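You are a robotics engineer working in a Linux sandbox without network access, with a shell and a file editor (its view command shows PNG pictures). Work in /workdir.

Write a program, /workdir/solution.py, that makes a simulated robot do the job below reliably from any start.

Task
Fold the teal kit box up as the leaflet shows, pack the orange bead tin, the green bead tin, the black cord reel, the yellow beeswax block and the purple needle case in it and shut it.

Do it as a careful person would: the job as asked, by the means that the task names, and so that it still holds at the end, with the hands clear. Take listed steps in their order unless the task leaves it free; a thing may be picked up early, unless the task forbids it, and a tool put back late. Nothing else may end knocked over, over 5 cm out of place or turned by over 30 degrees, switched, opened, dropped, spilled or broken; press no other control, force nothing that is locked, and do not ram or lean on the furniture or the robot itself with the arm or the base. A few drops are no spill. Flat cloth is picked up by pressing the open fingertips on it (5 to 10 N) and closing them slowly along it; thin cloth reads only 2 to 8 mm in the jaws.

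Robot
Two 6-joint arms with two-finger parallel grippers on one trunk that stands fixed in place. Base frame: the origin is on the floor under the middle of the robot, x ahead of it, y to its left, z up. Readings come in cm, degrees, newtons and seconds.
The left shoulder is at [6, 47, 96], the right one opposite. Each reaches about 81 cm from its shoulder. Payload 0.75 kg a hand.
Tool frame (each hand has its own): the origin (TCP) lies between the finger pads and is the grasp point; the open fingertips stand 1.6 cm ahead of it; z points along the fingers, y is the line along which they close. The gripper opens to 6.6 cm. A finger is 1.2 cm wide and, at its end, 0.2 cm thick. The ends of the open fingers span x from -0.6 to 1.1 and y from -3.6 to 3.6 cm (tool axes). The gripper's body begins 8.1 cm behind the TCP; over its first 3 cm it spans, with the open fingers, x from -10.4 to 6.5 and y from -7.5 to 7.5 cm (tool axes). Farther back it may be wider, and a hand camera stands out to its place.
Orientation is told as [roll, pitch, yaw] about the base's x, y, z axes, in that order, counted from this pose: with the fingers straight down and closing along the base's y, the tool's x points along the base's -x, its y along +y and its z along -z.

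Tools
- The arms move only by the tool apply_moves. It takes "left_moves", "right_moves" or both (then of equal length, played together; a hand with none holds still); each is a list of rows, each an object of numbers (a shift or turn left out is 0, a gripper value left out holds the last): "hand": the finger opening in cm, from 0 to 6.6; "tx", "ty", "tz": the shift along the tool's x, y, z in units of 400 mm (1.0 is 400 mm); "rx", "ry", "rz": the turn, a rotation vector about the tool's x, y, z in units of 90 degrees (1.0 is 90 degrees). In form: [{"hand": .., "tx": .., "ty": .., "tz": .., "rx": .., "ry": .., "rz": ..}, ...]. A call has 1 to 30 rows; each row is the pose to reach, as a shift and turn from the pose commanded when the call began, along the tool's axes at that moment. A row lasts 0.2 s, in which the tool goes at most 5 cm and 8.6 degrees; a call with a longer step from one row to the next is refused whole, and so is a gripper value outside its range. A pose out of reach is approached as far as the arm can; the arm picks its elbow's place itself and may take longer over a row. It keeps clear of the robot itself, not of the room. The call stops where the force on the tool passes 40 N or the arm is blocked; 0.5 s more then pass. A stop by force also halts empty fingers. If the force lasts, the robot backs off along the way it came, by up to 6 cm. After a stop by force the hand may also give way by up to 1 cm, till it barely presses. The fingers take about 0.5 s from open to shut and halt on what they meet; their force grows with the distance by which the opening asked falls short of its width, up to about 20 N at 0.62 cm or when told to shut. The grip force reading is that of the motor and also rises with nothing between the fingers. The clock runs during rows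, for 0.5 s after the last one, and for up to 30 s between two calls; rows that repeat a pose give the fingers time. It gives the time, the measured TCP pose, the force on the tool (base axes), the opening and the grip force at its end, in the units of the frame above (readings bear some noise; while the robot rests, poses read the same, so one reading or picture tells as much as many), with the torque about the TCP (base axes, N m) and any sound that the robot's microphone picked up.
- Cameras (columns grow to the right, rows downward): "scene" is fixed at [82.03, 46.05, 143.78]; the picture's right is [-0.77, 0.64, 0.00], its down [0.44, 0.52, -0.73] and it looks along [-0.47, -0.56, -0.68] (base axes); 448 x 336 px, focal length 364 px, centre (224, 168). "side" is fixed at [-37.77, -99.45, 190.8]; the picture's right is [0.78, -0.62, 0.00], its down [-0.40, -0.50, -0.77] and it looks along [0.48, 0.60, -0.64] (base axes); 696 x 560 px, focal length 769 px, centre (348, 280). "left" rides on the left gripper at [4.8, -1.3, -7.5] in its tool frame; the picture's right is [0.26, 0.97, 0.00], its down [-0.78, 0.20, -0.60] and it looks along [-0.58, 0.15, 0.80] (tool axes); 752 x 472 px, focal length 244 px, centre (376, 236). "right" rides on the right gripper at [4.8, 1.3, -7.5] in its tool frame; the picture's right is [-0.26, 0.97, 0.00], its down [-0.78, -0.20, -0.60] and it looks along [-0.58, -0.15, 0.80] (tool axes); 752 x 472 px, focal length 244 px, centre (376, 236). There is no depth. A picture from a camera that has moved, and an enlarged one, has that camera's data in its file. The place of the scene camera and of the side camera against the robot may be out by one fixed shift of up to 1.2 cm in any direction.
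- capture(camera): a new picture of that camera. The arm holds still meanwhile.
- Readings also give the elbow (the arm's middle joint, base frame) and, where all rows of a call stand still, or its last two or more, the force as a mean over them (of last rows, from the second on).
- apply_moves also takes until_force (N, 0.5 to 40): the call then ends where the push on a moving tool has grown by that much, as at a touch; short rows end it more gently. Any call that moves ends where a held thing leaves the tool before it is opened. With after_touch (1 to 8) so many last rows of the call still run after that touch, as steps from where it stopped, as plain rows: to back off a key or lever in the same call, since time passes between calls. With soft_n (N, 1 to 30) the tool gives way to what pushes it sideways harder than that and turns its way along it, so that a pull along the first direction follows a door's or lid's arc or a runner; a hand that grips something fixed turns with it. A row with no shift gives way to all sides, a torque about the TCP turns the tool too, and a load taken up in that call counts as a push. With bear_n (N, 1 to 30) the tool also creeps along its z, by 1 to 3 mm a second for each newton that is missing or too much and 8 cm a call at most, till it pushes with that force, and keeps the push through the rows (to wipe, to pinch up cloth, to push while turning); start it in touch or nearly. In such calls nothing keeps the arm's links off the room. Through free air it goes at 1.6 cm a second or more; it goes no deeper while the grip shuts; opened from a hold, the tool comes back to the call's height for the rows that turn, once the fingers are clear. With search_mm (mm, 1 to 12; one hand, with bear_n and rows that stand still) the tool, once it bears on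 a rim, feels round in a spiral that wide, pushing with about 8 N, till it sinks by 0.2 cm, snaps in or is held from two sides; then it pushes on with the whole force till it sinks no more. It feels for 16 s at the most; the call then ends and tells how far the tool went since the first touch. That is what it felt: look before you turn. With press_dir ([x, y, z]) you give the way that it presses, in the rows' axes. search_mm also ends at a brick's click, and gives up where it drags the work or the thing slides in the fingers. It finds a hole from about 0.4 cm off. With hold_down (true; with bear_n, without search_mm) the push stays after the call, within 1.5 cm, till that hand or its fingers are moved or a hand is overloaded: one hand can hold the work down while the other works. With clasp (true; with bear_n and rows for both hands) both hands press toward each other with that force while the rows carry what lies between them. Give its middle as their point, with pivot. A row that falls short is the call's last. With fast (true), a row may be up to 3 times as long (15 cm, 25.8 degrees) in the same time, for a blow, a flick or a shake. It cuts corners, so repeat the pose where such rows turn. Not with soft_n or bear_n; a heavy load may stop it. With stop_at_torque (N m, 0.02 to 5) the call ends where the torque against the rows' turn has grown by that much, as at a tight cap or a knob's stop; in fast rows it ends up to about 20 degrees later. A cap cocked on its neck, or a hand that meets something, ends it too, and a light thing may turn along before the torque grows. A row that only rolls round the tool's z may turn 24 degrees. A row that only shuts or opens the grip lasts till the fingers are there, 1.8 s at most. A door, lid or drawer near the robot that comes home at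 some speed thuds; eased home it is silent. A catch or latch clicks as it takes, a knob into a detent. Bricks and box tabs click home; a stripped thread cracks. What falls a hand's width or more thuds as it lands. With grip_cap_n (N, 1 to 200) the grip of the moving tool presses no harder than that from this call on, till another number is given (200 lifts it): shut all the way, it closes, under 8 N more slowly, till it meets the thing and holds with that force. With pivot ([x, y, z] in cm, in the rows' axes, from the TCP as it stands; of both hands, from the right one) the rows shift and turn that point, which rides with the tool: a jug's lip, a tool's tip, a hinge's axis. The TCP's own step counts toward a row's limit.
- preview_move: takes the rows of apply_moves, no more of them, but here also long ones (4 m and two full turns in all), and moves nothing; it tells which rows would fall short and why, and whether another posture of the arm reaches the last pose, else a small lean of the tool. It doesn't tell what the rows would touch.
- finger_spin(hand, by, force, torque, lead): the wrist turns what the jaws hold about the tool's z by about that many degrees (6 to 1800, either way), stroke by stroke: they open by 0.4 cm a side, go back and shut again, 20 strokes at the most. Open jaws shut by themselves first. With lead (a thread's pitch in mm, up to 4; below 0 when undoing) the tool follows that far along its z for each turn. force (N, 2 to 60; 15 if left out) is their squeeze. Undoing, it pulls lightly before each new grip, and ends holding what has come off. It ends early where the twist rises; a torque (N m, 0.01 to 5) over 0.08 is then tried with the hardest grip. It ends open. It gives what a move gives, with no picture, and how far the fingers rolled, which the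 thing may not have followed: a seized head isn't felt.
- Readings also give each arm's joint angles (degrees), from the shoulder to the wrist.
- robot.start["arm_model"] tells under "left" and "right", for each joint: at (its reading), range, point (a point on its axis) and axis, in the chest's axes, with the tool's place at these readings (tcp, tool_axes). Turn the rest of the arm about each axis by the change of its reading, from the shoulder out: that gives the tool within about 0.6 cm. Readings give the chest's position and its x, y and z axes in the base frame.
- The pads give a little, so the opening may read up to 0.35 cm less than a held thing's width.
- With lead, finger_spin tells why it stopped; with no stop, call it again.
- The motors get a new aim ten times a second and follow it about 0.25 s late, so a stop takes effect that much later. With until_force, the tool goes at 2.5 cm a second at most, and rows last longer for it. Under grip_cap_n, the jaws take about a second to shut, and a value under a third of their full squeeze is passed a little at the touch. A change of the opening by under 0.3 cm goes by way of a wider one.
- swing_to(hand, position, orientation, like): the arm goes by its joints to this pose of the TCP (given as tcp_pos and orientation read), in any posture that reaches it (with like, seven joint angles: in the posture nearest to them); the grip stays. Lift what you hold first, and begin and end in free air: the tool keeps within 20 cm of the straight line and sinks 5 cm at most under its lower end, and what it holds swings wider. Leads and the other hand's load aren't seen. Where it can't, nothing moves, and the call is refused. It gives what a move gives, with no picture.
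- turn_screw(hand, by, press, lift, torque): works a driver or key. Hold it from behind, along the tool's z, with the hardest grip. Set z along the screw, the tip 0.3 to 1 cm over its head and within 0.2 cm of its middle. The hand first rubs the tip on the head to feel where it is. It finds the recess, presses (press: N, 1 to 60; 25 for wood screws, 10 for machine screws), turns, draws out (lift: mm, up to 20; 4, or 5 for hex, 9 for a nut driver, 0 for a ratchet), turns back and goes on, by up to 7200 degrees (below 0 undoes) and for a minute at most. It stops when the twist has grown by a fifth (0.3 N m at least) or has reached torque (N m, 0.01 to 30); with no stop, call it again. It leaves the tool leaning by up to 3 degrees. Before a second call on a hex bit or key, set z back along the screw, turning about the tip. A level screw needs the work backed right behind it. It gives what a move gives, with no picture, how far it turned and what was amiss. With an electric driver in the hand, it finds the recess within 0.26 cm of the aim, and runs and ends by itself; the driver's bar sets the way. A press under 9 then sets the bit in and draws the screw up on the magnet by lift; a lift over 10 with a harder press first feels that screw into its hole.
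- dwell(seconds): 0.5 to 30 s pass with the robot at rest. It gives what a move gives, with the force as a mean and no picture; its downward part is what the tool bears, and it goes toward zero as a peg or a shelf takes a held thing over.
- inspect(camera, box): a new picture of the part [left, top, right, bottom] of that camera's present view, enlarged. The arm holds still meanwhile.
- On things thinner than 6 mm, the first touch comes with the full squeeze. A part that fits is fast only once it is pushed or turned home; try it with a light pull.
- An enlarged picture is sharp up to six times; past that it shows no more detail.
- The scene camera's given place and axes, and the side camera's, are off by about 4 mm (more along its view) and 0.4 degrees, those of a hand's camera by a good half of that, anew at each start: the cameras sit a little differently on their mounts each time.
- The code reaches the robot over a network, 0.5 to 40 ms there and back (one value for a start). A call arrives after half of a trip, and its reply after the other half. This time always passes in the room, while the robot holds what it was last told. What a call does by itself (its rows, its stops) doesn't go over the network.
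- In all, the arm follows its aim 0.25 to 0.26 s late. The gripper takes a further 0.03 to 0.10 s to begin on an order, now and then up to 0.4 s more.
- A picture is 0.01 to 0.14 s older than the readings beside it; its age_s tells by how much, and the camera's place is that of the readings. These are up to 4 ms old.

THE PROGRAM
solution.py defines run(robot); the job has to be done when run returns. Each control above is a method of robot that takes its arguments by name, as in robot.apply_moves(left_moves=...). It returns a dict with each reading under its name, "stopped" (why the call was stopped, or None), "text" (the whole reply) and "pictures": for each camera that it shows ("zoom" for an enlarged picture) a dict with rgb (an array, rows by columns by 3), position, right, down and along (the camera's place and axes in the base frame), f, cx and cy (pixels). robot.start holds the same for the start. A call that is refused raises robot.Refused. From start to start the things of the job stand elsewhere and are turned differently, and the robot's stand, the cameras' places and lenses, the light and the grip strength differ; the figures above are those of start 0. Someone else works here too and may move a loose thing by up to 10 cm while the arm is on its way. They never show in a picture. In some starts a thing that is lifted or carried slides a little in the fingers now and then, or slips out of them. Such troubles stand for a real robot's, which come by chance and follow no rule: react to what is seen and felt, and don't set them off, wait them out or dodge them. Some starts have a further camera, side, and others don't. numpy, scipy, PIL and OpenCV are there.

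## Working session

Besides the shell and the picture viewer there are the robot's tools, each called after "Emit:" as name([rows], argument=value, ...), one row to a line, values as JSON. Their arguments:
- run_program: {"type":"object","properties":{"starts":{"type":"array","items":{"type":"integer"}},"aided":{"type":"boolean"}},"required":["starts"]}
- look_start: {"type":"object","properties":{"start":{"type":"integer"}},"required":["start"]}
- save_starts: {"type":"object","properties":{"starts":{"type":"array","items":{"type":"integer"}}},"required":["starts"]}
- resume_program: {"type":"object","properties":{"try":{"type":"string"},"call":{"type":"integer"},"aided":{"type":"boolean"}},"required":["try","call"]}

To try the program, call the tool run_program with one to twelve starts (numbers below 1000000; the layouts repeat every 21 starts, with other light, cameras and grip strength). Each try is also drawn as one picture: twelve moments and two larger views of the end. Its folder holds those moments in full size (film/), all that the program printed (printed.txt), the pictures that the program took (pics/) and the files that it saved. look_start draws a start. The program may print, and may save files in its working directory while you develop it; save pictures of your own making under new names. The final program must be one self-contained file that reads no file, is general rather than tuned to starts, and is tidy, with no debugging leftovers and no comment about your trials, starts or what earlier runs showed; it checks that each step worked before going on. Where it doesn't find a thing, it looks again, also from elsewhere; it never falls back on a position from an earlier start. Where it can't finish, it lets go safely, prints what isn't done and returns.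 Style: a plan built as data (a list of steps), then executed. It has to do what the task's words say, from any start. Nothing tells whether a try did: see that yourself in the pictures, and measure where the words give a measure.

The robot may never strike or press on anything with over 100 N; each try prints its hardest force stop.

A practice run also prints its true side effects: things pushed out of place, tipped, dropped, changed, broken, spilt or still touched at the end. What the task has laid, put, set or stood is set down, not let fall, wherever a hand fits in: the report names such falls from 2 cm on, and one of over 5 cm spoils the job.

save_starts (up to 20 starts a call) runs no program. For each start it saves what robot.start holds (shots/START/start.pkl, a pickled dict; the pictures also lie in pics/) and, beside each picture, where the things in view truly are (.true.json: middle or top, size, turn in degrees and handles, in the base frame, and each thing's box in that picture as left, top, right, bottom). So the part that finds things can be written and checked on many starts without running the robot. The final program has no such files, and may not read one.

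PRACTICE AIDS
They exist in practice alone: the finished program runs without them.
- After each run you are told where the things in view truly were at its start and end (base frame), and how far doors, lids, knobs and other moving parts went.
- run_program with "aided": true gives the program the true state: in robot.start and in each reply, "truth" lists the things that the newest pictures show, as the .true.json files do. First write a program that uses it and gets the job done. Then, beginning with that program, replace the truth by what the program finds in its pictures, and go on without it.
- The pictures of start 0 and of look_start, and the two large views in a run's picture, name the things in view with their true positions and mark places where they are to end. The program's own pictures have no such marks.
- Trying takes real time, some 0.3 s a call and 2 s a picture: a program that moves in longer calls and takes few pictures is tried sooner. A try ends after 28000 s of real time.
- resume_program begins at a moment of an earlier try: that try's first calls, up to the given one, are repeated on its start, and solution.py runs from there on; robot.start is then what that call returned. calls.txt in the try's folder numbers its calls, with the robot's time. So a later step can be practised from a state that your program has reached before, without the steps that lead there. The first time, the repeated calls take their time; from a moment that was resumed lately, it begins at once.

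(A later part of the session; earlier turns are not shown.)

Emit:
run_program(starts=[61,63,64,65,66,67,68,69,70,71], aided=true)

```text
start 61: the program ran to its end; ended at 947 s after 541 calls; force stops 2, the hardest at 47 N; side effects: none; picture: runs/105_start61/film.png
truly, at the start (base frame, cm): teal kit box middle [53.3, 17.4, 74.1], turned 3.0 degrees; orange bead tin middle [40.4, -2.3, 75.0], turned -172.0 degrees; teal kit box inside top [53.3, 17.6, 74.3], turned 3.0 degrees; green bead tin middle [50.9, -15.4, 75.0], turned 52.0 degrees; black cord reel middle [31.3, -6.4, 75.1], turned 82.0 degrees; yellow beeswax block middle [32.2, -16.3, 74.9], turned 11.0 degrees; purple needle case middle [54.1, -6.1, 74.8], turned -168.0 degrees; teal kit box left side middle [42.5, 16.8, 74.1], turned to 0.0 degrees (shut 90.0, open 0.0); teal kit box left back ear middle [42.0, 25.3, 74.1], turned to 0.0 degrees (shut 90.0, open 0.0); teal kit box left front ear middle [43.0, 8.0, 74.1], turned to -0.0 degrees (shut 90.0, open 0.0); teal kit box left lid wing middle [42.5, 33.7, 74.1], turned to 0.0 degrees (shut 90.0, open 0.0); teal kit box back wall middle [52.8, 26.0, 74.1], turned to 0.0 degrees (shut 90.0, open 0.0); teal kit box inner wall middle [54.1, 4.0, 74.1], turned to 0.0 degrees (shut 90.0, open 0.0); teal kit box front wall middle [53.8, 8.9, 74.1], turned to -0.0 degrees (shut 90.0, open 0.0); teal kit box lid middle [52.3, 34.0, 74.1], turned to 0.0 degrees (shut 90.0, open 0.0); teal kit box wall top middle [54.0, 6.4, 74.1], turned to 0.0 degrees (shut 90.0, open 0.0)
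truly, at the end (base frame, cm): teal kit box middle [53.4, 8.5, 74.2], turned 28.0 degrees; orange bead tin middle [32.6, 54.3, 75.0], turned -70.0 degrees; teal kit box inside top [53.3, 8.7, 74.3], turned 28.0 degrees; green bead tin middle [50.9, -15.4, 75.0], turned 52.0 degrees; black cord reel middle [35.6, 61.3, 75.1], turned 85.0 degrees; yellow beeswax block middle [32.2, -16.3, 74.9], turned 11.0 degrees; purple needle case middle [54.1, -6.1, 74.8], turned -168.0 degrees; teal kit box left side middle [45.7, 4.4, 76.3], turned to 88.6 degrees (shut 90.0, open 0.0); teal kit box left back ear middle [45.2, 10.4, 76.3], turned to 102.3 degrees (shut 90.0, open 0.0); teal kit box left lid wing middle [38.3, 19.6, 75.7], turned to 95.1 degrees (shut 90.0, open 0.0); teal kit box left front ear middle [51.0, 0.3, 76.4], turned to 89.5 degrees (shut 90.0, open 0.0); teal kit box wall top middle [56.3, 3.1, 78.5], turned to 81.6 degrees (shut 90.0, open 0.0); teal kit box inner wall middle [56.1, 3.5, 76.4], turned to 97.4 degrees (shut 90.0, open 0.0); teal kit box back wall middle [49.4, 16.1, 74.2], turned to -0.0 degrees (shut 90.0, open 0.0); teal kit box front wall middle [56.4, 2.8, 76.3], turned to 89.4 degrees (shut 90.0, open 0.0); teal kit box lid middle [45.6, 23.2, 74.1], turned to 0.0 degrees (shut 90.0, open 0.0)
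truly, parts that move: teal kit box left side turns from 90 (shut) to 0 (open) degrees: 0 at the start, 0 to 143.8 on the way, 88.6 at the end; teal kit box left back ear turns from 90 (shut) to 0 (open) degrees: 0 at the start, -22.4 to 172 on the way, 102.3 at the end; teal kit box left front ear turns from 90 (shut) to 0 (open) degrees: -0 at the start, -22.4 to 143.7 on the way, 89.5 at the end; teal kit box left lid wing turns from 90 (shut) to 0 (open) degrees: 0 at the start, 0 to 170.2 on the way, 95.1 at the end; teal kit box back wall turns from 90 (shut) to 0 (open) degrees: 0 at the start, -0.2 to 1.3 on the way, -0 at the end; teal kit box inner wall turns from 90 (shut) to 0 (open) degrees: 0 at the start, -3.9 to 109.2 on the way, 97.4 at the end; teal kit box front wall turns from 90 (shut) to 0 (open) degrees: -0 at the start, -0.1 to 93.1 on the way, 89.4 at the end; teal kit box lid turns from 90 (shut) to 0 (open) degrees: 0 at the start, -0.2 to 0.2 on the way, 0 at the end
LS31 LS68 LS82 RS27 RS68 RS84 LF80 RF78 ! LB78 RB78 WT11 WT28 WT61 FW32 IW96 LB103 RB104 ! LW0 LW55 LW95 RW40 RW69 RW99 FL39 FL68 ! BW-3 ! BW-1 ! BW-1 ! BW-1 TROUBLE the back wall doesn't stay as it should | calls 541 t 947 real 655 cpu 27

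start 63: the program ran to its end; ended at 1421 s after 818 calls; force stops 1, the hardest at 42 N; side effects: none; picture: runs/105_start63/film.png
truly, at the start (base frame, cm): teal kit box middle [37.9, 0.2, 74.1], turned 14.0 degrees; orange bead tin middle [43.3, -22.2, 75.0], turned -88.0 degrees; teal kit box inside top [37.8, 0.4, 74.3], turned 14.0 degrees; green bead tin middle [33.0, -22.4, 75.0], turned 96.0 degrees; black cord reel middle [53.1, -14.1, 75.1], turned 121.0 degrees; yellow beeswax block middle [50.8, -20.8, 74.9], turned -136.0 degrees; purple needle case middle [59.8, -14.3, 74.8], turned 33.0 degrees; teal kit box left back ear middle [25.3, 5.8, 74.1], turned to 0.0 degrees (shut 90.0, open 0.0); teal kit box left side middle [27.4, -2.5, 74.1], turned to 0.0 degrees (shut 90.0, open 0.0); teal kit box back wall middle [35.8, 8.5, 74.1], turned to -0.0 degrees (shut 90.0, open 0.0); teal kit box left lid wing middle [24.2, 14.1, 74.1], turned to 0.0 degrees (shut 90.0, open 0.0); teal kit box lid middle [33.8, 16.3, 74.1], turned to -0.0 degrees (shut 90.0, open 0.0); teal kit box inner wall middle [41.2, -12.9, 74.1], turned to -0.0 degrees (shut 90.0, open 0.0); teal kit box left front ear middle [29.6, -11.0, 74.1], turned to -0.0 degrees (shut 90.0, open 0.0); teal kit box wall top middle [40.6, -10.5, 74.1], turned to -0.0 degrees (shut 90.0, open 0.0); teal kit box front wall middle [40.0, -8.1, 74.1], turned to -0.0 degrees (shut 90.0, open 0.0)
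truly, at the end (base frame, cm): teal kit box middle [33.4, 16.1, 74.2], turned -1.0 degrees; orange bead tin middle [29.2, 17.8, 75.3], turned -57.0 degrees; teal kit box inside top [33.4, 16.3, 74.3], turned -1.0 degrees; green bead tin middle [38.3, 18.1, 75.3], turned 101.0 degrees; black cord reel middle [33.3, 19.2, 75.4], turned -175.0 degrees; yellow beeswax block middle [30.0, 14.0, 75.2], turned 0.0 degrees; purple needle case middle [36.6, 14.2, 75.2], turned 1.0 degrees; teal kit box right back ear middle [39.7, 22.1, 76.3], turned to 89.6 degrees (shut 90.0, open 0.0); teal kit box right lid wing middle [41.4, 16.5, 76.5], turned to 97.0 degrees (shut 90.0, open 0.0); teal kit box back wall middle [33.5, 22.6, 76.3], turned to 87.3 degrees (shut 90.0, open 0.0); teal kit box right side middle [42.0, 15.9, 76.3], turned to 89.8 degrees (shut 90.0, open 0.0); teal kit box lid middle [33.4, 16.8, 78.1], turned to 95.8 degrees (shut 90.0, open 0.0); teal kit box left back ear middle [27.3, 22.3, 76.3], turned to 89.5 degrees (shut 90.0, open 0.0); teal kit box right front ear middle [39.2, 9.9, 76.3], turned to 89.5 degrees (shut 90.0, open 0.0); teal kit box wall top middle [33.3, 10.0, 78.4], turned to 95.0 degrees (shut 90.0, open 0.0); teal kit box lid flap middle [33.3, 10.8, 76.1], turned to 83.6 degrees (shut 90.0, open 0.0)
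truly, parts that move: teal kit box left back ear turns from 90 (shut) to 0 (open) degrees: 0 at the start, -45.8 to 172 on the way, 89.5 at the end; teal kit box left side turns from 90 (shut) to 0 (open) degrees: 0 at the start, 0 to 150.7 on the way, 89.8 at the end; teal kit box back wall turns from 90 (shut) to 0 (open) degrees: -0 at the start, -0.6 to 87.3 on the way, 87.3 at the end; teal kit box left lid wing turns from 90 (shut) to 0 (open) degrees: 0 at the start, 0 to 172 on the way, 98.2 at the end; teal kit box lid turns from 90 (shut) to 0 (open) degrees: -0 at the start, -0.5 to 95.9 on the way, 95.8 at the end; teal kit box inner wall turns from 90 (shut) to 0 (open) degrees: -0 at the start, -4.7 to 108.9 on the way, 84 at the end; teal kit box left front ear turns from 90 (shut) to 0 (open) degrees: -0 at the start, -45.9 to 143 on the way, 89.5 at the end; teal kit box wall top turns from 90 (shut) to 0 (open) degrees: -0 at the start, -0 to 117.9 on the way, 95 at the end
LS20 LS69 LS79 LS81 RS18 RS19 RS24 RS68 RS84 LF79 ! RF77 LB79 RB77 WT16 WT35 WT64 FW36 IW96 LB103 RB106 LW40 LW68 LW100 RW54 RW68 RW95 FL37 FL64 BW36 yellow+ purple+ orange+ green+ black- black+ ! bent+ LID25 LID110 | calls 818 t 1421 real 1019 cpu 37

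start 64: the program ran to its end; ended at 1849 s after 1067 calls; force stops 3, the hardest at 40 N; side effects: none; picture: runs/105_start64/film.png
truly, at the start (base frame, cm): teal kit box middle [31.9, 10.4, 74.1], turned -104.0 degrees; orange bead tin middle [30.4, -9.5, 75.0], turned -111.0 degrees; teal kit box inside top [32.1, 10.3, 74.3], turned -104.0 degrees; green bead tin middle [55.3, -7.1, 75.0], turned -37.0 degrees; black cord reel middle [32.1, -19.2, 75.1], turned 147.0 degrees; yellow beeswax block middle [44.5, -14.8, 74.9], turned 66.0 degrees; purple needle case middle [53.3, -18.5, 74.8], turned -16.0 degrees; teal kit box right side middle [29.4, -0.2, 74.1], turned to 0.0 degrees (shut 90.0, open 0.0); teal kit box front wall middle [23.6, 12.4, 74.1], turned to -0.0 degrees (shut 90.0, open 0.0); teal kit box right front ear middle [20.9, 1.9, 74.1], turned to -0.0 degrees (shut 90.0, open 0.0); teal kit box wall top middle [21.2, 12.9, 74.1], turned to -0.0 degrees (shut 90.0, open 0.0); teal kit box back wall middle [40.3, 8.3, 74.1], turned to -0.0 degrees (shut 90.0, open 0.0); teal kit box inner wall middle [18.8, 13.5, 74.1], turned to -0.0 degrees (shut 90.0, open 0.0); teal kit box right back ear middle [37.7, -2.1, 74.1], turned to 0.0 degrees (shut 90.0, open 0.0); teal kit box left side middle [34.5, 20.9, 74.1], turned to 0.0 degrees (shut 90.0, open 0.0); teal kit box right lid wing middle [46.1, -3.1, 74.1], turned to 0.0 degrees (shut 90.0, open 0.0)
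truly, at the end (base frame, cm): teal kit box middle [37.8, 10.6, 74.2], turned -52.0 degrees; orange bead tin middle [36.5, 13.0, 75.3], turned -155.0 degrees; teal kit box inside top [37.9, 10.7, 74.3], turned -52.0 degrees; green bead tin middle [41.9, 6.3, 75.3], turned -74.0 degrees; black cord reel middle [40.3, 11.1, 75.4], turned 72.0 degrees; yellow beeswax block middle [34.1, 10.6, 75.2], turned 136.0 degrees; purple needle case middle [38.4, 5.6, 75.2], turned -52.0 degrees; teal kit box wall top middle [33.0, 6.9, 78.4], turned to 95.2 degrees (shut 90.0, open 0.0); teal kit box left front ear middle [29.3, 11.6, 76.3], turned to 89.5 degrees (shut 90.0, open 0.0); teal kit box front wall middle [32.7, 6.6, 76.3], turned to 89.3 degrees (shut 90.0, open 0.0); teal kit box inner wall middle [33.3, 7.1, 76.3], turned to 83.8 degrees (shut 90.0, open 0.0); teal kit box lid flap middle [49.7, 19.8, 88.2], turned to 61.3 degrees (shut 90.0, open 0.0); teal kit box left side middle [32.5, 17.4, 76.3], turned to 89.8 degrees (shut 90.0, open 0.0); teal kit box left lid wing middle [42.2, 24.1, 82.7], turned to 98.9 degrees (shut 90.0, open 0.0); teal kit box right front ear middle [36.6, 2.2, 76.2], turned to 89.6 degrees (shut 90.0, open 0.0); teal kit box left back ear middle [38.3, 18.9, 76.3], turned to 102.8 degrees (shut 90.0, open 0.0)
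truly, parts that move: teal kit box right side turns from 90 (shut) to 0 (open) degrees: 0 at the start, 0 to 146.2 on the way, 91.7 at the end; teal kit box front wall turns from 90 (shut) to 0 (open) degrees: -0 at the start, -0.2 to 93.4 on the way, 89.3 at the end; teal kit box right front ear turns from 90 (shut) to 0 (open) degrees: -0 at the start, -26.4 to 144.2 on the way, 89.6 at the end; teal kit box wall top turns from 90 (shut) to 0 (open) degrees: -0 at the start, -0.1 to 118.5 on the way, 95.2 at the end; teal kit box back wall turns from 90 (shut) to 0 (open) degrees: -0 at the start, -0.2 to 50.2 on the way, 33.8 at the end; teal kit box inner wall turns from 90 (shut) to 0 (open) degrees: -0 at the start, -4.7 to 109.1 on the way, 83.8 at the end; teal kit box right back ear turns from 90 (shut) to 0 (open) degrees: 0 at the start, -26.4 to 172 on the way, 103 at the end; teal kit box left side turns from 90 (shut) to 0 (open) degrees: 0 at the start, 0 to 145.4 on the way, 89.8 at the end
LS30 LS68 LS83 ! RS3 RS27 RS68 RS83 ! LF79 ! RF80 LB79 RB79 WT-2 WT-1 WT-1 WT11 WT23 WT36 WT63 FW30 IW96 LB103 RB103 LW53 LW67 LW99 RW42 RW69 RW99 FL39 FL68 BW38 yellow- yellow+ ! purple- purple- purple+ orange+ green+ black- black+ ! bent+ LID24 ! bent- LID44 ! bent+ LID27 TROUBLE the lid doesn't stay as it should | calls 1067 t 1849 real 1448 cpu 41

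start 65: the program ran to its end; ended at 1776 s after 1058 calls; force stops 4, the hardest at 53 N; side effects: none; picture: runs/105_start65/film.png
truly, at the start (base frame, cm): teal kit box middle [54.6, 20.0, 74.1], turned -4.0 degrees; orange bead tin middle [29.2, 11.8, 75.0], turned -96.0 degrees; teal kit box inside top [54.6, 20.1, 74.3], turned -4.0 degrees; green bead tin middle [53.6, -4.0, 75.0], turned -1.0 degrees; black cord reel middle [39.8, 2.6, 75.1], turned -77.0 degrees; yellow beeswax block middle [33.5, -2.6, 74.9], turned 101.0 degrees; purple needle case middle [43.0, -4.3, 74.8], turned 33.0 degrees; teal kit box left back ear middle [44.4, 29.2, 74.1], turned to 0.0 degrees (shut 90.0, open 0.0); teal kit box left lid wing middle [46.0, 37.5, 74.1], turned to 0.0 degrees (shut 90.0, open 0.0); teal kit box back wall middle [55.1, 28.5, 74.1], turned to -0.0 degrees (shut 90.0, open 0.0); teal kit box lid middle [55.7, 36.5, 74.1], turned to 0.0 degrees (shut 90.0, open 0.0); teal kit box left side middle [43.8, 20.7, 74.1], turned to 0.0 degrees (shut 90.0, open 0.0); teal kit box lid flap middle [56.2, 44.1, 74.1], turned to 0.0 degrees (shut 90.0, open 0.0); teal kit box right lid wing middle [65.5, 36.1, 74.1], turned to 0.0 degrees (shut 90.0, open 0.0); teal kit box right back ear middle [65.9, 27.7, 74.1], turned to 0.0 degrees (shut 90.0, open 0.0); teal kit box left front ear middle [43.2, 11.9, 74.1], turned to -0.0 degrees (shut 90.0, open 0.0)
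truly, at the end (base frame, cm): teal kit box middle [31.7, 18.9, 74.2], turned -7.0 degrees; orange bead tin middle [27.4, 21.3, 75.3], turned -87.0 degrees; teal kit box inside top [31.7, 19.1, 74.3], turned -7.0 degrees; green bead tin middle [36.2, 19.8, 75.3], turned 8.0 degrees; black cord reel middle [32.4, 21.6, 75.4], turned -71.0 degrees; yellow beeswax block middle [26.8, 17.7, 75.2], turned -8.0 degrees; purple needle case middle [34.5, 16.3, 75.2], turned 174.0 degrees; teal kit box lid flap middle [34.1, 38.3, 85.6], turned to 7.6 degrees (shut 90.0, open 0.0); teal kit box right lid wing middle [41.4, 31.3, 81.1], turned to 94.2 degrees (shut 90.0, open 0.0); teal kit box lid middle [33.5, 33.3, 79.9], turned to 28.3 degrees (shut 90.0, open 0.0); teal kit box left lid wing middle [25.3, 33.3, 81.1], turned to 93.9 degrees (shut 90.0, open 0.0); teal kit box right back ear middle [38.6, 24.2, 76.3], turned to 90.0 degrees (shut 90.0, open 0.0); teal kit box right side middle [40.2, 17.8, 76.3], turned to 90.8 degrees (shut 90.0, open 0.0); teal kit box back wall middle [32.7, 27.3, 74.8], turned to 18.8 degrees (shut 90.0, open 0.0); teal kit box left back ear middle [26.3, 25.7, 76.2], turned to 90.1 degrees (shut 90.0, open 0.0); teal kit box wall top middle [30.9, 12.8, 78.4], turned to 95.1 degrees (shut 90.0, open 0.0)
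truly, parts that move: teal kit box left back ear turns from 90 (shut) to 0 (open) degrees: 0 at the start, -35.9 to 171.1 on the way, 90.1 at the end; teal kit box left lid wing turns from 90 (shut) to 0 (open) degrees: 0 at the start, 0 to 172 on the way, 93.9 at the end; teal kit box back wall turns from 90 (shut) to 0 (open) degrees: -0 at the start, -0.3 to 50.6 on the way, 18.8 at the end; teal kit box lid turns from 90 (shut) to 0 (open) degrees: 0 at the start, -0.4 to 95.6 on the way, 28.3 at the end; teal kit box left side turns from 90 (shut) to 0 (open) degrees: 0 at the start, -0.3 to 148.5 on the way, 91.7 at the end; teal kit box lid flap turns from 90 (shut) to 0 (open) degrees: 0 at the start, -73.3 to 133.6 on the way, 7.6 at the end; teal kit box right lid wing turns from 90 (shut) to 0 (open) degrees: 0 at the start, 0 to 172 on the way, 94.2 at the end; teal kit box right back ear turns from 90 (shut) to 0 (open) degrees: 0 at the start, -31.2 to 172 on the way, 90 at the end
! LS-2 LS27 LS67 LS85 RS29 RS67 RS85 ! LF-0 ! LF74 RF80 LB76 RB79 WT14 WT31 WT61 ! FW0 FW29 IW96 LB102 RB103 LW40 LW68 LW92 ! RW2 RW56 RW80 RW103 FL40 FL66 BW40 yellow+ purple- purple+ orange+ green+ black+ ! bent+ LID22 bent+ LID22 bent+ LID22 TROUBLE the lid doesn't stay as it should | calls 1058 t 1776 real 1327 cpu 51

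start 66: the program ran to its end; ended at 1405 s after 834 calls; force stops 1, the hardest at 40 N; side effects: none; picture: runs/105_start66/film.png
truly, at the start (base frame, cm): teal kit box middle [35.6, 11.0, 74.1], turned -89.0 degrees; orange bead tin middle [34.8, -16.9, 75.0], turned -18.0 degrees; teal kit box inside top [35.8, 11.0, 74.3], turned -89.0 degrees; green bead tin middle [42.7, -15.4, 75.0], turned -104.0 degrees; black cord reel middle [27.5, -23.8, 75.1], turned -6.0 degrees; yellow beeswax block middle [47.7, -5.3, 74.9], turned -157.0 degrees; purple needle case middle [58.3, -11.0, 74.8], turned -4.0 degrees; teal kit box right side middle [35.8, 0.2, 74.1], turned to 0.0 degrees (shut 90.0, open 0.0); teal kit box right back ear middle [44.3, 0.4, 74.1], turned to 0.0 degrees (shut 90.0, open 0.0); teal kit box front wall middle [27.1, 10.8, 74.1], turned to -0.0 degrees (shut 90.0, open 0.0); teal kit box right front ear middle [27.1, 0.0, 74.1], turned to -0.0 degrees (shut 90.0, open 0.0); teal kit box wall top middle [24.6, 10.8, 74.1], turned to -0.0 degrees (shut 90.0, open 0.0); teal kit box inner wall middle [22.1, 10.7, 74.1], turned to 0.0 degrees (shut 90.0, open 0.0); teal kit box left front ear middle [26.7, 21.6, 74.1], turned to -0.0 degrees (shut 90.0, open 0.0); teal kit box right lid wing middle [52.7, 1.5, 74.1], turned to 0.0 degrees (shut 90.0, open 0.0); teal kit box back wall middle [44.2, 11.2, 74.1], turned to -0.0 degrees (shut 90.0, open 0.0)
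truly, at the end (base frame, cm): teal kit box middle [37.5, 16.1, 74.2], turned -11.0 degrees; orange bead tin middle [34.5, 20.0, 75.3], turned -59.0 degrees; teal kit box inside top [37.5, 16.3, 74.3], turned -11.0 degrees; green bead tin middle [42.7, 17.6, 75.3], turned -102.0 degrees; black cord reel middle [38.2, 18.8, 75.4], turned -26.0 degrees; yellow beeswax block middle [34.7, 14.6, 75.2], turned -10.0 degrees; purple needle case middle [41.3, 13.5, 75.2], turned 172.0 degrees; teal kit box back wall middle [38.7, 22.5, 76.3], turned to 87.3 degrees (shut 90.0, open 0.0); teal kit box lid middle [37.6, 16.8, 78.2], turned to 94.9 degrees (shut 90.0, open 0.0); teal kit box right back ear middle [44.7, 21.0, 76.2], turned to 89.8 degrees (shut 90.0, open 0.0); teal kit box left back ear middle [32.5, 23.3, 76.3], turned to 89.4 degrees (shut 90.0, open 0.0); teal kit box right lid wing middle [45.4, 15.2, 76.6], turned to 98.3 degrees (shut 90.0, open 0.0); teal kit box left lid wing middle [29.7, 18.1, 76.6], turned to 96.8 degrees (shut 90.0, open 0.0); teal kit box right side middle [45.9, 14.6, 76.3], turned to 91.6 degrees (shut 90.0, open 0.0); teal kit box left side middle [29.0, 17.7, 76.3], turned to 89.8 degrees (shut 90.0, open 0.0); teal kit box wall top middle [36.4, 10.1, 78.4], turned to 95.1 degrees (shut 90.0, open 0.0)
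truly, parts that move: teal kit box right side turns from 90 (shut) to 0 (open) degrees: 0 at the start, 0 to 142.5 on the way, 91.6 at the end; teal kit box right back ear turns from 90 (shut) to 0 (open) degrees: 0 at the start, -18.9 to 172 on the way, 89.8 at the end; teal kit box front wall turns from 90 (shut) to 0 (open) degrees: -0 at the start, -0.3 to 93.4 on the way, 89.3 at the end; teal kit box right front ear turns from 90 (shut) to 0 (open) degrees: -0 at the start, -18.9 to 139.9 on the way, 89.6 at the end; teal kit box wall top turns from 90 (shut) to 0 (open) degrees: -0 at the start, -0 to 118.1 on the way, 95.1 at the end; teal kit box inner wall turns from 90 (shut) to 0 (open) degrees: 0 at the start, -3.9 to 107.8 on the way, 84 at the end; teal kit box left front ear turns from 90 (shut) to 0 (open) degrees: -0 at the start, -24.3 to 142.9 on the way, 89.5 at the end; teal kit box right lid wing turns from 90 (shut) to 0 (open) degrees: 0 at the start, 0 to 172 on the way, 98.3 at the end
LS22 LS68 LS83 ! RS20 RS47 RS68 RS81 LF78 RF78 LB81 RB80 WT15 WT21 WT34 WT61 FW26 IW96 LB103 RB104 LW33 LW68 LW100 RW36 RW68 RW101 FL31 FL68 BW27 yellow+ purple+ orange- orange+ green- green+ black- black+ ! bent- LID30 LID93 | calls 834 t 1405 real 1043 cpu 35

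start 67: the program ran to its end; ended at 1746 s after 1041 calls; force stops 2, the hardest at 49 N; side effects: none; picture: runs/105_start67/film.png
truly, at the start (base frame, cm): teal kit box middle [38.5, 36.5, 74.1], turned -134.0 degrees; orange bead tin middle [29.8, 1.5, 75.0], turned 157.0 degrees; teal kit box inside top [38.6, 36.4, 74.3], turned -134.0 degrees; green bead tin middle [28.3, 9.5, 75.0], turned -92.0 degrees; black cord reel middle [48.3, -4.1, 75.1], turned -46.0 degrees; yellow beeswax block middle [39.0, 2.7, 74.9], turned 6.0 degrees; purple needle case middle [55.3, -0.4, 74.8], turned -23.0 degrees; teal kit box back wall middle [44.7, 30.6, 74.1], turned to -0.0 degrees (shut 90.0, open 0.0); teal kit box right side middle [31.0, 28.8, 74.1], turned to 0.0 degrees (shut 90.0, open 0.0); teal kit box front wall middle [32.4, 42.5, 74.1], turned to -0.0 degrees (shut 90.0, open 0.0); teal kit box wall top middle [30.6, 44.2, 74.1], turned to -0.0 degrees (shut 90.0, open 0.0); teal kit box right back ear middle [37.1, 22.9, 74.1], turned to 0.0 degrees (shut 90.0, open 0.0); teal kit box left side middle [46.0, 44.3, 74.1], turned to 0.0 degrees (shut 90.0, open 0.0); teal kit box right front ear middle [24.7, 34.9, 74.1], turned to -0.0 degrees (shut 90.0, open 0.0); teal kit box inner wall middle [28.8, 45.9, 74.1], turned to -0.0 degrees (shut 90.0, open 0.0); teal kit box left back ear middle [52.1, 38.4, 74.1], turned to 0.0 degrees (shut 90.0, open 0.0)
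truly, at the end (base frame, cm): teal kit box middle [32.1, 15.4, 74.2], turned -10.0 degrees; orange bead tin middle [27.0, 16.3, 75.3], turned 155.0 degrees; teal kit box inside top [32.1, 15.6, 74.3], turned -10.0 degrees; green bead tin middle [37.3, 14.7, 75.3], turned -109.0 degrees; black cord reel middle [32.7, 17.9, 75.4], turned -7.0 degrees; yellow beeswax block middle [27.8, 13.0, 75.2], turned -175.0 degrees; purple needle case middle [34.9, 12.2, 75.2], turned -12.0 degrees; teal kit box lid flap middle [34.6, 29.4, 88.8], turned to 57.9 degrees (shut 90.0, open 0.0); teal kit box right lid wing middle [41.9, 25.0, 83.0], turned to 99.1 degrees (shut 90.0, open 0.0); teal kit box lid middle [34.3, 27.7, 82.1], turned to 25.8 degrees (shut 90.0, open 0.0); teal kit box left lid wing middle [26.3, 27.9, 83.0], turned to 99.1 degrees (shut 90.0, open 0.0); teal kit box right back ear middle [39.2, 19.7, 76.3], turned to 103.3 degrees (shut 90.0, open 0.0); teal kit box back wall middle [33.5, 23.4, 75.5], turned to 37.5 degrees (shut 90.0, open 0.0); teal kit box right side middle [40.6, 13.9, 76.3], turned to 90.8 degrees (shut 90.0, open 0.0); teal kit box left back ear middle [27.0, 21.9, 76.2], turned to 103.3 degrees (shut 90.0, open 0.0); teal kit box wall top middle [31.0, 9.4, 78.4], turned to 95.2 degrees (shut 90.0, open 0.0)
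truly, parts that move: teal kit box back wall turns from 90 (shut) to 0 (open) degrees: -0 at the start, -0.4 to 50.1 on the way, 37.5 at the end; teal kit box right side turns from 90 (shut) to 0 (open) degrees: 0 at the start, 0 to 146.4 on the way, 90.8 at the end; teal kit box front wall turns from 90 (shut) to 0 (open) degrees: -0 at the start, -0.9 to 95.1 on the way, 89.4 at the end; teal kit box wall top turns from 90 (shut) to 0 (open) degrees: -0 at the start, -0.1 to 118.6 on the way, 95.2 at the end; teal kit box right back ear turns from 90 (shut) to 0 (open) degrees: 0 at the start, -27.9 to 172 on the way, 103.3 at the end; teal kit box left side turns from 90 (shut) to 0 (open) degrees: 0 at the start, 0 to 145.8 on the way, 91.5 at the end; teal kit box right front ear turns from 90 (shut) to 0 (open) degrees: -0 at the start, -27.9 to 145 on the way, 89.6 at the end; teal kit box inner wall turns from 90 (shut) to 0 (open) degrees: -0 at the start, -3.2 to 109.1 on the way, 83.8 at the end
! RS-1 RS21 RS68 RS77 RS87 LS19 LS45 LS68 LS84 LF74 RF82 LB76 RB82 WT-5 WT-2 WT6 ! WT13 WT38 WT61 FW32 IW96 LB104 RB102 LW35 LW68 LW100 RW35 RW68 RW100 FL34 FL66 BW37 yellow+ purple+ orange+ ! green- green+ black+ ! bent+ LID27 ! bent+ LID30 ! bent+ LID28 TROUBLE the lid doesn't stay as it should | calls 1041 t 1746 real 1333 cpu 38

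start 68: the program ran to its end; ended at 1252 s after 740 calls; force stops 1, the hardest at 40 N; side effects: none; picture: runs/105_start68/film.png
truly, at the start (base frame, cm): teal kit box middle [32.5, 8.8, 74.1], turned -62.0 degrees; orange bead tin middle [37.0, -17.2, 75.0], turned -82.0 degrees; teal kit box inside top [32.7, 8.9, 74.3], turned -62.0 degrees; green bead tin middle [37.1, -9.6, 75.0], turned 110.0 degrees; black cord reel middle [29.6, -15.2, 75.1], turned -127.0 degrees; yellow beeswax block middle [43.7, -10.1, 74.9], turned -125.0 degrees; purple needle case middle [52.0, -6.6, 74.8], turned 171.0 degrees; teal kit box back wall middle [40.1, 12.9, 74.1], turned to -0.0 degrees (shut 90.0, open 0.0); teal kit box right side middle [37.7, -0.7, 74.1], turned to 0.0 degrees (shut 90.0, open 0.0); teal kit box front wall middle [25.0, 4.7, 74.1], turned to -0.0 degrees (shut 90.0, open 0.0); teal kit box right back ear middle [45.2, 3.4, 74.1], turned to 0.0 degrees (shut 90.0, open 0.0); teal kit box left side middle [27.4, 18.3, 74.1], turned to 0.0 degrees (shut 90.0, open 0.0); teal kit box wall top middle [22.8, 3.5, 74.1], turned to -0.0 degrees (shut 90.0, open 0.0); teal kit box left back ear middle [34.9, 22.3, 74.1], turned to 0.0 degrees (shut 90.0, open 0.0); teal kit box right front ear middle [30.0, -4.9, 74.1], turned to -0.0 degrees (shut 90.0, open 0.0); teal kit box inner wall middle [20.7, 2.4, 74.1], turned to -0.0 degrees (shut 90.0, open 0.0)
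truly, at the end (base frame, cm): teal kit box middle [31.5, 2.9, 74.1], turned -27.0 degrees; orange bead tin middle [29.1, 7.7, 75.3], turned -162.0 degrees; teal kit box inside top [31.6, 3.0, 74.3], turned -27.0 degrees; green bead tin middle [36.2, 2.5, 75.3], turned 104.0 degrees; black cord reel middle [32.2, 5.2, 75.4], turned 157.0 degrees; yellow beeswax block middle [27.4, 2.7, 75.2], turned -29.0 degrees; purple needle case middle [32.9, -0.5, 75.1], turned 152.0 degrees; teal kit box lid flap middle [40.5, 20.1, 85.2], turned to 55.2 degrees (shut 90.0, open 0.0); teal kit box right lid wing middle [45.1, 11.6, 81.5], turned to 96.5 degrees (shut 90.0, open 0.0); teal kit box lid middle [38.3, 15.9, 80.1], turned to 0.0 degrees (shut 90.0, open 0.0); teal kit box left lid wing middle [30.9, 19.0, 81.5], turned to 99.0 degrees (shut 90.0, open 0.0); teal kit box back wall middle [35.3, 10.1, 75.4], turned to 35.6 degrees (shut 90.0, open 0.0); teal kit box right back ear middle [39.6, 4.9, 76.2], turned to 102.6 degrees (shut 90.0, open 0.0); teal kit box left back ear middle [28.8, 11.1, 76.3], turned to 91.6 degrees (shut 90.0, open 0.0); red warp roller middle [47.6, 49.0, 77.0], turned -90.0 degrees; teal kit box right side middle [39.2, -1.1, 76.3], turned to 91.2 degrees (shut 90.0, open 0.0)
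truly, parts that move: teal kit box back wall turns from 90 (shut) to 0 (open) degrees: -0 at the start, -0.5 to 36.7 on the way, 35.6 at the end; teal kit box right side turns from 90 (shut) to 0 (open) degrees: 0 at the start, 0 to 147.6 on the way, 91.2 at the end; teal kit box front wall turns from 90 (shut) to 0 (open) degrees: -0 at the start, -0.3 to 93.2 on the way, 89.3 at the end; teal kit box right back ear turns from 90 (shut) to 0 (open) degrees: 0 at the start, -33.1 to 172 on the way, 102.6 at the end; teal kit box left side turns from 90 (shut) to 0 (open) degrees: 0 at the start, -0.1 to 140.3 on the way, 89 at the end; teal kit box wall top turns from 90 (shut) to 0 (open) degrees: -0 at the start, -0 to 116.8 on the way, 88.6 at the end; teal kit box left back ear turns from 90 (shut) to 0 (open) degrees: 0 at the start, -12.9 to 172 on the way, 91.6 at the end; teal kit box right front ear turns from 90 (shut) to 0 (open) degrees: -0 at the start, -33.1 to 138.8 on the way, 89.6 at the end
LS26 LS68 LS79 LS82 RS24 RS68 RS79 RS88 LF78 RF75 LB78 RB76 WT-8 WT0 ! WT6 WT28 WT65 FW31 IW96 LB104 LW37 LW69 LW101 RW40 RW68 RW97 RB104 FL35 FL68 BW36 yellow+ purple+ orange+ green+ black+ ! LID3 ! LID3 ! LID1 TROUBLE the lid doesn't stay as it should | calls 740 t 1252 real 826 cpu 31

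start 69: the program ran to its end; ended at 1692 s after 1019 calls; force stops 3, the hardest at 51 N; side effects: none; picture: runs/105_start69/film.png
truly, at the start (base frame, cm): teal kit box middle [31.4, 16.9, 74.1], turned -77.0 degrees; orange bead tin middle [27.1, -2.7, 75.0], turned 76.0 degrees; teal kit box inside top [31.5, 17.0, 74.3], turned -77.0 degrees; green bead tin middle [58.4, -7.2, 75.0], turned -66.0 degrees; black cord reel middle [35.0, -1.8, 75.1], turned 1.0 degrees; yellow beeswax block middle [49.3, 0.8, 74.9], turned -68.0 degrees; purple needle case middle [49.7, -5.7, 74.8], turned -168.0 degrees; teal kit box back wall middle [39.7, 18.9, 74.1], turned to -0.0 degrees (shut 90.0, open 0.0); teal kit box front wall middle [23.0, 14.9, 74.1], turned to -0.0 degrees (shut 90.0, open 0.0); teal kit box right side middle [33.9, 6.4, 74.1], turned to 0.0 degrees (shut 90.0, open 0.0); teal kit box wall top middle [20.6, 14.4, 74.1], turned to -0.0 degrees (shut 90.0, open 0.0); teal kit box left side middle [28.9, 27.4, 74.1], turned to 0.0 degrees (shut 90.0, open 0.0); teal kit box right back ear middle [42.2, 8.4, 74.1], turned to 0.0 degrees (shut 90.0, open 0.0); teal kit box right front ear middle [25.3, 4.4, 74.1], turned to -0.0 degrees (shut 90.0, open 0.0); teal kit box inner wall middle [18.2, 13.8, 74.1], turned to -0.0 degrees (shut 90.0, open 0.0); teal kit box left back ear middle [37.2, 29.4, 74.1], turned to 0.0 degrees (shut 90.0, open 0.0)
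truly, at the end (base frame, cm): teal kit box middle [33.4, 15.8, 74.1], turned 2.0 degrees; orange bead tin middle [29.4, 18.9, 75.3], turned -139.0 degrees; teal kit box inside top [33.4, 16.0, 74.3], turned 2.0 degrees; green bead tin middle [37.9, 18.0, 75.3], turned -7.0 degrees; black cord reel middle [33.9, 18.9, 75.4], turned 84.0 degrees; yellow beeswax block middle [29.8, 14.7, 75.2], turned 179.0 degrees; purple needle case middle [36.2, 14.1, 75.1], turned -178.0 degrees; teal kit box right back ear middle [39.3, 22.1, 76.3], turned to 89.7 degrees (shut 90.0, open 0.0); teal kit box right lid wing middle [41.5, 16.6, 76.5], turned to 92.7 degrees (shut 90.0, open 0.0); teal kit box right side middle [42.0, 16.1, 76.3], turned to 90.6 degrees (shut 90.0, open 0.0); teal kit box back wall middle [33.1, 22.3, 76.3], turned to 87.3 degrees (shut 90.0, open 0.0); teal kit box lid middle [33.3, 16.5, 78.1], turned to 95.8 degrees (shut 90.0, open 0.0); teal kit box right front ear middle [39.5, 9.9, 76.3], turned to 89.6 degrees (shut 90.0, open 0.0); teal kit box left back ear middle [26.9, 21.7, 76.3], turned to 89.3 degrees (shut 90.0, open 0.0); teal kit box wall top middle [33.6, 9.7, 78.4], turned to 94.3 degrees (shut 90.0, open 0.0); teal kit box lid flap middle [33.6, 10.6, 76.1], turned to 83.7 degrees (shut 90.0, open 0.0)
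truly, parts that move: teal kit box back wall turns from 90 (shut) to 0 (open) degrees: -0 at the start, -0.3 to 87.3 on the way, 87.3 at the end; teal kit box front wall turns from 90 (shut) to 0 (open) degrees: -0 at the start, -0.2 to 93.4 on the way, 89.3 at the end; teal kit box right side turns from 90 (shut) to 0 (open) degrees: 0 at the start, 0 to 148.2 on the way, 90.6 at the end; teal kit box wall top turns from 90 (shut) to 0 (open) degrees: -0 at the start, -0.1 to 115 on the way, 94.3 at the end; teal kit box left side turns from 90 (shut) to 0 (open) degrees: 0 at the start, 0 to 138.7 on the way, 89.8 at the end; teal kit box right back ear turns from 90 (shut) to 0 (open) degrees: 0 at the start, -35.8 to 172 on the way, 89.7 at the end; teal kit box right front ear turns from 90 (shut) to 0 (open) degrees: -0 at the start, -35.8 to 140.7 on the way, 89.6 at the end; teal kit box inner wall turns from 90 (shut) to 0 (open) degrees: -0 at the start, -4.2 to 108.1 on the way, 84.7 at the end
RS20 RS42 RS69 RS80 RS88 ! LS2 ! LS22 LS68 LS78 LS79 LF78 RF78 LB79 RB73 WT-2 WT10 WT25 WT58 FW27 IW96 LB104 RB104 LW33 LW68 LW91 ! RW6 RW37 RW68 RW96 FL33 FL67 BW39 yellow+ purple- purple+ ! orange- orange- orange+ green+ black+ ! bent+ LID23 LID102 | calls 1019 t 1692 real 1244 cpu 44

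start 70: the program ran to its end; ended at 1686 s after 941 calls; force stops 1, the hardest at 43 N; side effects: none; picture: runs/105_start70/film.png
truly, at the start (base frame, cm): teal kit box middle [50.3, 28.5, 74.1], turned 75.0 degrees; orange bead tin middle [44.3, 11.1, 75.0], turned -147.0 degrees; teal kit box inside top [50.2, 28.5, 74.3], turned 75.0 degrees; green bead tin middle [57.3, -2.7, 75.0], turned 27.0 degrees; black cord reel middle [39.3, 1.5, 75.1], turned -9.0 degrees; yellow beeswax block middle [42.0, -4.3, 74.9], turned -70.0 degrees; purple needle case middle [29.5, 1.0, 74.8], turned -76.0 degrees; teal kit box back wall middle [42.0, 30.7, 74.1], turned to -0.0 degrees (shut 90.0, open 0.0); teal kit box lid middle [34.2, 32.8, 74.1], turned to 0.0 degrees (shut 90.0, open 0.0); teal kit box right lid wing middle [36.5, 42.3, 74.1], turned to 0.0 degrees (shut 90.0, open 0.0); teal kit box right back ear middle [44.9, 41.1, 74.1], turned to 0.0 degrees (shut 90.0, open 0.0); teal kit box lid flap middle [26.9, 34.7, 74.1], turned to 0.0 degrees (shut 90.0, open 0.0); teal kit box left lid wing middle [31.5, 23.4, 74.1], turned to 0.0 degrees (shut 90.0, open 0.0); teal kit box left back ear middle [39.3, 20.2, 74.1], turned to 0.0 degrees (shut 90.0, open 0.0); teal kit box right side middle [53.1, 39.0, 74.1], turned to 0.0 degrees (shut 90.0, open 0.0); teal kit box left side middle [47.6, 18.0, 74.1], turned to 0.0 degrees (shut 90.0, open 0.0)
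truly, at the end (base frame, cm): teal kit box middle [34.5, 15.7, 74.2], turned 2.0 degrees; orange bead tin middle [30.0, 17.9, 75.3], turned -80.0 degrees; teal kit box inside top [34.4, 15.9, 74.3], turned 2.0 degrees; green bead tin middle [39.0, 17.7, 75.3], turned 69.0 degrees; black cord reel middle [34.8, 18.7, 75.4], turned 84.0 degrees; yellow beeswax block middle [30.9, 13.8, 75.2], turned 0.0 degrees; purple needle case middle [37.6, 13.9, 75.2], turned 1.0 degrees; teal kit box right back ear middle [40.4, 22.0, 76.2], turned to 90.7 degrees (shut 90.0, open 0.0); teal kit box right lid wing middle [42.4, 16.5, 76.5], turned to 96.6 degrees (shut 90.0, open 0.0); teal kit box right side middle [43.0, 16.0, 76.3], turned to 91.7 degrees (shut 90.0, open 0.0); teal kit box back wall middle [34.3, 22.3, 76.3], turned to 87.4 degrees (shut 90.0, open 0.0); teal kit box lid middle [34.4, 16.4, 78.1], turned to 95.8 degrees (shut 90.0, open 0.0); teal kit box left back ear middle [28.1, 21.6, 76.2], turned to 90.5 degrees (shut 90.0, open 0.0); teal kit box right front ear middle [40.5, 9.8, 76.2], turned to 89.6 degrees (shut 90.0, open 0.0); teal kit box wall top middle [34.6, 9.6, 78.4], turned to 95.1 degrees (shut 90.0, open 0.0); teal kit box lid flap middle [34.6, 10.5, 76.1], turned to 83.7 degrees (shut 90.0, open 0.0)
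truly, parts that move: teal kit box back wall turns from 90 (shut) to 0 (open) degrees: -0 at the start, -0.8 to 87.4 on the way, 87.4 at the end; teal kit box lid turns from 90 (shut) to 0 (open) degrees: 0 at the start, -0.5 to 95.8 on the way, 95.8 at the end; teal kit box right lid wing turns from 90 (shut) to 0 (open) degrees: 0 at the start, 0 to 172 on the way, 96.6 at the end; teal kit box right back ear turns from 90 (shut) to 0 (open) degrees: 0 at the start, -11.3 to 172 on the way, 90.7 at the end; teal kit box lid flap turns from 90 (shut) to 0 (open) degrees: 0 at the start, 0 to 130.7 on the way, 83.7 at the end; teal kit box left lid wing turns from 90 (shut) to 0 (open) degrees: 0 at the start, 0 to 172 on the way, 98.7 at the end; teal kit box left back ear turns from 90 (shut) to 0 (open) degrees: 0 at the start, -1.3 to 172 on the way, 90.5 at the end; teal kit box right side turns from 90 (shut) to 0 (open) degrees: 0 at the start, 0 to 138.8 on the way, 91.7 at the end
LS21 LS66 LS76 LS78 LS79 RS24 RS68 RS78 RS62 RS65 RS81 LF80 ! RF7 RF81 LB78 RB78 WT11 WT29 WT63 FW26 IW96 LB103 RB104 LW31 LW68 LW99 RW29 RW69 RW97 FL15 FL66 BW33 yellow+ purple+ orange+ green+ black+ ! bent+ LID26 LID92 | calls 941 t 1686 real 1225 cpu 46

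start 71: the program ran to its end; ended at 1640 s after 973 calls; force stops 0; side effects: none; picture: runs/105_start71/film.png
truly, at the start (base frame, cm): teal kit box middle [44.7, 16.5, 74.1], turned -168.0 degrees; orange bead tin middle [41.9, -20.4, 75.0], turned -39.0 degrees; teal kit box inside top [44.7, 16.4, 74.3], turned -168.0 degrees; green bead tin middle [35.8, -13.6, 75.0], turned 60.0 degrees; black cord reel middle [48.5, -15.3, 75.1], turned 62.0 degrees; yellow beeswax block middle [28.3, -16.6, 74.9], turned 92.0 degrees; purple needle case middle [55.7, -14.9, 74.8], turned -139.0 degrees; teal kit box right side middle [34.1, 14.2, 74.1], turned to 0.0 degrees (shut 90.0, open 0.0); teal kit box right back ear middle [36.0, 5.9, 74.1], turned to 0.0 degrees (shut 90.0, open 0.0); teal kit box right front ear middle [32.3, 22.8, 74.1], turned to -0.0 degrees (shut 90.0, open 0.0); teal kit box back wall middle [46.5, 8.2, 74.1], turned to -0.0 degrees (shut 90.0, open 0.0); teal kit box right lid wing middle [38.8, -2.1, 74.1], turned to 0.0 degrees (shut 90.0, open 0.0); teal kit box front wall middle [42.9, 24.9, 74.1], turned to -0.0 degrees (shut 90.0, open 0.0); teal kit box wall top middle [42.3, 27.3, 74.1], turned to 0.0 degrees (shut 90.0, open 0.0); teal kit box lid middle [48.3, 0.3, 74.1], turned to 0.0 degrees (shut 90.0, open 0.0); teal kit box inner wall middle [41.8, 29.7, 74.1], turned to 0.0 degrees (shut 90.0, open 0.0)
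truly, at the end (base frame, cm): teal kit box middle [37.1, 10.9, 74.2], turned -51.0 degrees; orange bead tin middle [34.2, 13.2, 75.3], turned -92.0 degrees; teal kit box inside top [37.2, 11.0, 74.3], turned -51.0 degrees; green bead tin middle [39.1, 6.0, 75.3], turned 156.0 degrees; black cord reel middle [36.7, 8.3, 75.4], turned -43.0 degrees; yellow beeswax block middle [31.6, 11.2, 75.2], turned -51.0 degrees; purple needle case middle [35.5, 5.7, 75.2], turned 129.0 degrees; teal kit box wall top middle [32.3, 7.0, 78.4], turned to 95.1 degrees (shut 90.0, open 0.0); teal kit box left front ear middle [28.6, 11.7, 76.3], turned to 89.5 degrees (shut 90.0, open 0.0); teal kit box front wall middle [32.1, 6.8, 76.3], turned to 89.3 degrees (shut 90.0, open 0.0); teal kit box inner wall middle [32.6, 7.3, 76.3], turned to 83.9 degrees (shut 90.0, open 0.0); teal kit box left side middle [31.7, 17.6, 76.3], turned to 90.2 degrees (shut 90.0, open 0.0); teal kit box right front ear middle [36.0, 2.5, 76.2], turned to 89.6 degrees (shut 90.0, open 0.0); teal kit box lid flap middle [49.8, 21.0, 87.5], turned to 58.5 degrees (shut 90.0, open 0.0); teal kit box left lid wing middle [41.8, 24.8, 82.3], turned to 98.3 degrees (shut 90.0, open 0.0); teal kit box left back ear middle [37.8, 19.4, 76.3], turned to 93.9 degrees (shut 90.0, open 0.0)
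truly, parts that move: teal kit box right side turns from 90 (shut) to 0 (open) degrees: 0 at the start, 0 to 144.1 on the way, 91.6 at the end; teal kit box right back ear turns from 90 (shut) to 0 (open) degrees: 0 at the start, -22.6 to 172 on the way, 92.9 at the end; teal kit box right front ear turns from 90 (shut) to 0 (open) degrees: -0 at the start, -22.6 to 143.8 on the way, 89.6 at the end; teal kit box back wall turns from 90 (shut) to 0 (open) degrees: -0 at the start, -0.4 to 52.7 on the way, 30.4 at the end; teal kit box right lid wing turns from 90 (shut) to 0 (open) degrees: 0 at the start, 0 to 172 on the way, 96.2 at the end; teal kit box front wall turns from 90 (shut) to 0 (open) degrees: -0 at the start, -0.2 to 92.3 on the way, 89.3 at the end; teal kit box wall top turns from 90 (shut) to 0 (open) degrees: 0 at the start, -0.1 to 118.9 on the way, 95.1 at the end; teal kit box lid turns from 90 (shut) to 0 (open) degrees: 0 at the start, -5 to 87.8 on the way, 24.3 at the end
RS14 RS35 RS68 RS82 LS16 LS37 LS68 LS78 LS88 RS84 LF90 RF80 LB77 RB79 WT15 WT30 WT63 FW27 IW96 LB103 RB104 LW29 LW68 LW100 RW32 RW68 RW99 FL33 FL67 BW40 yellow- yellow+ purple- purple+ orange+ green+ black- black+ ! LID2 ! bent- LID25 bent- LID25 TROUBLE the lid doesn't stay as it should | calls 973 t 1640 real 1280 cpu 45
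```

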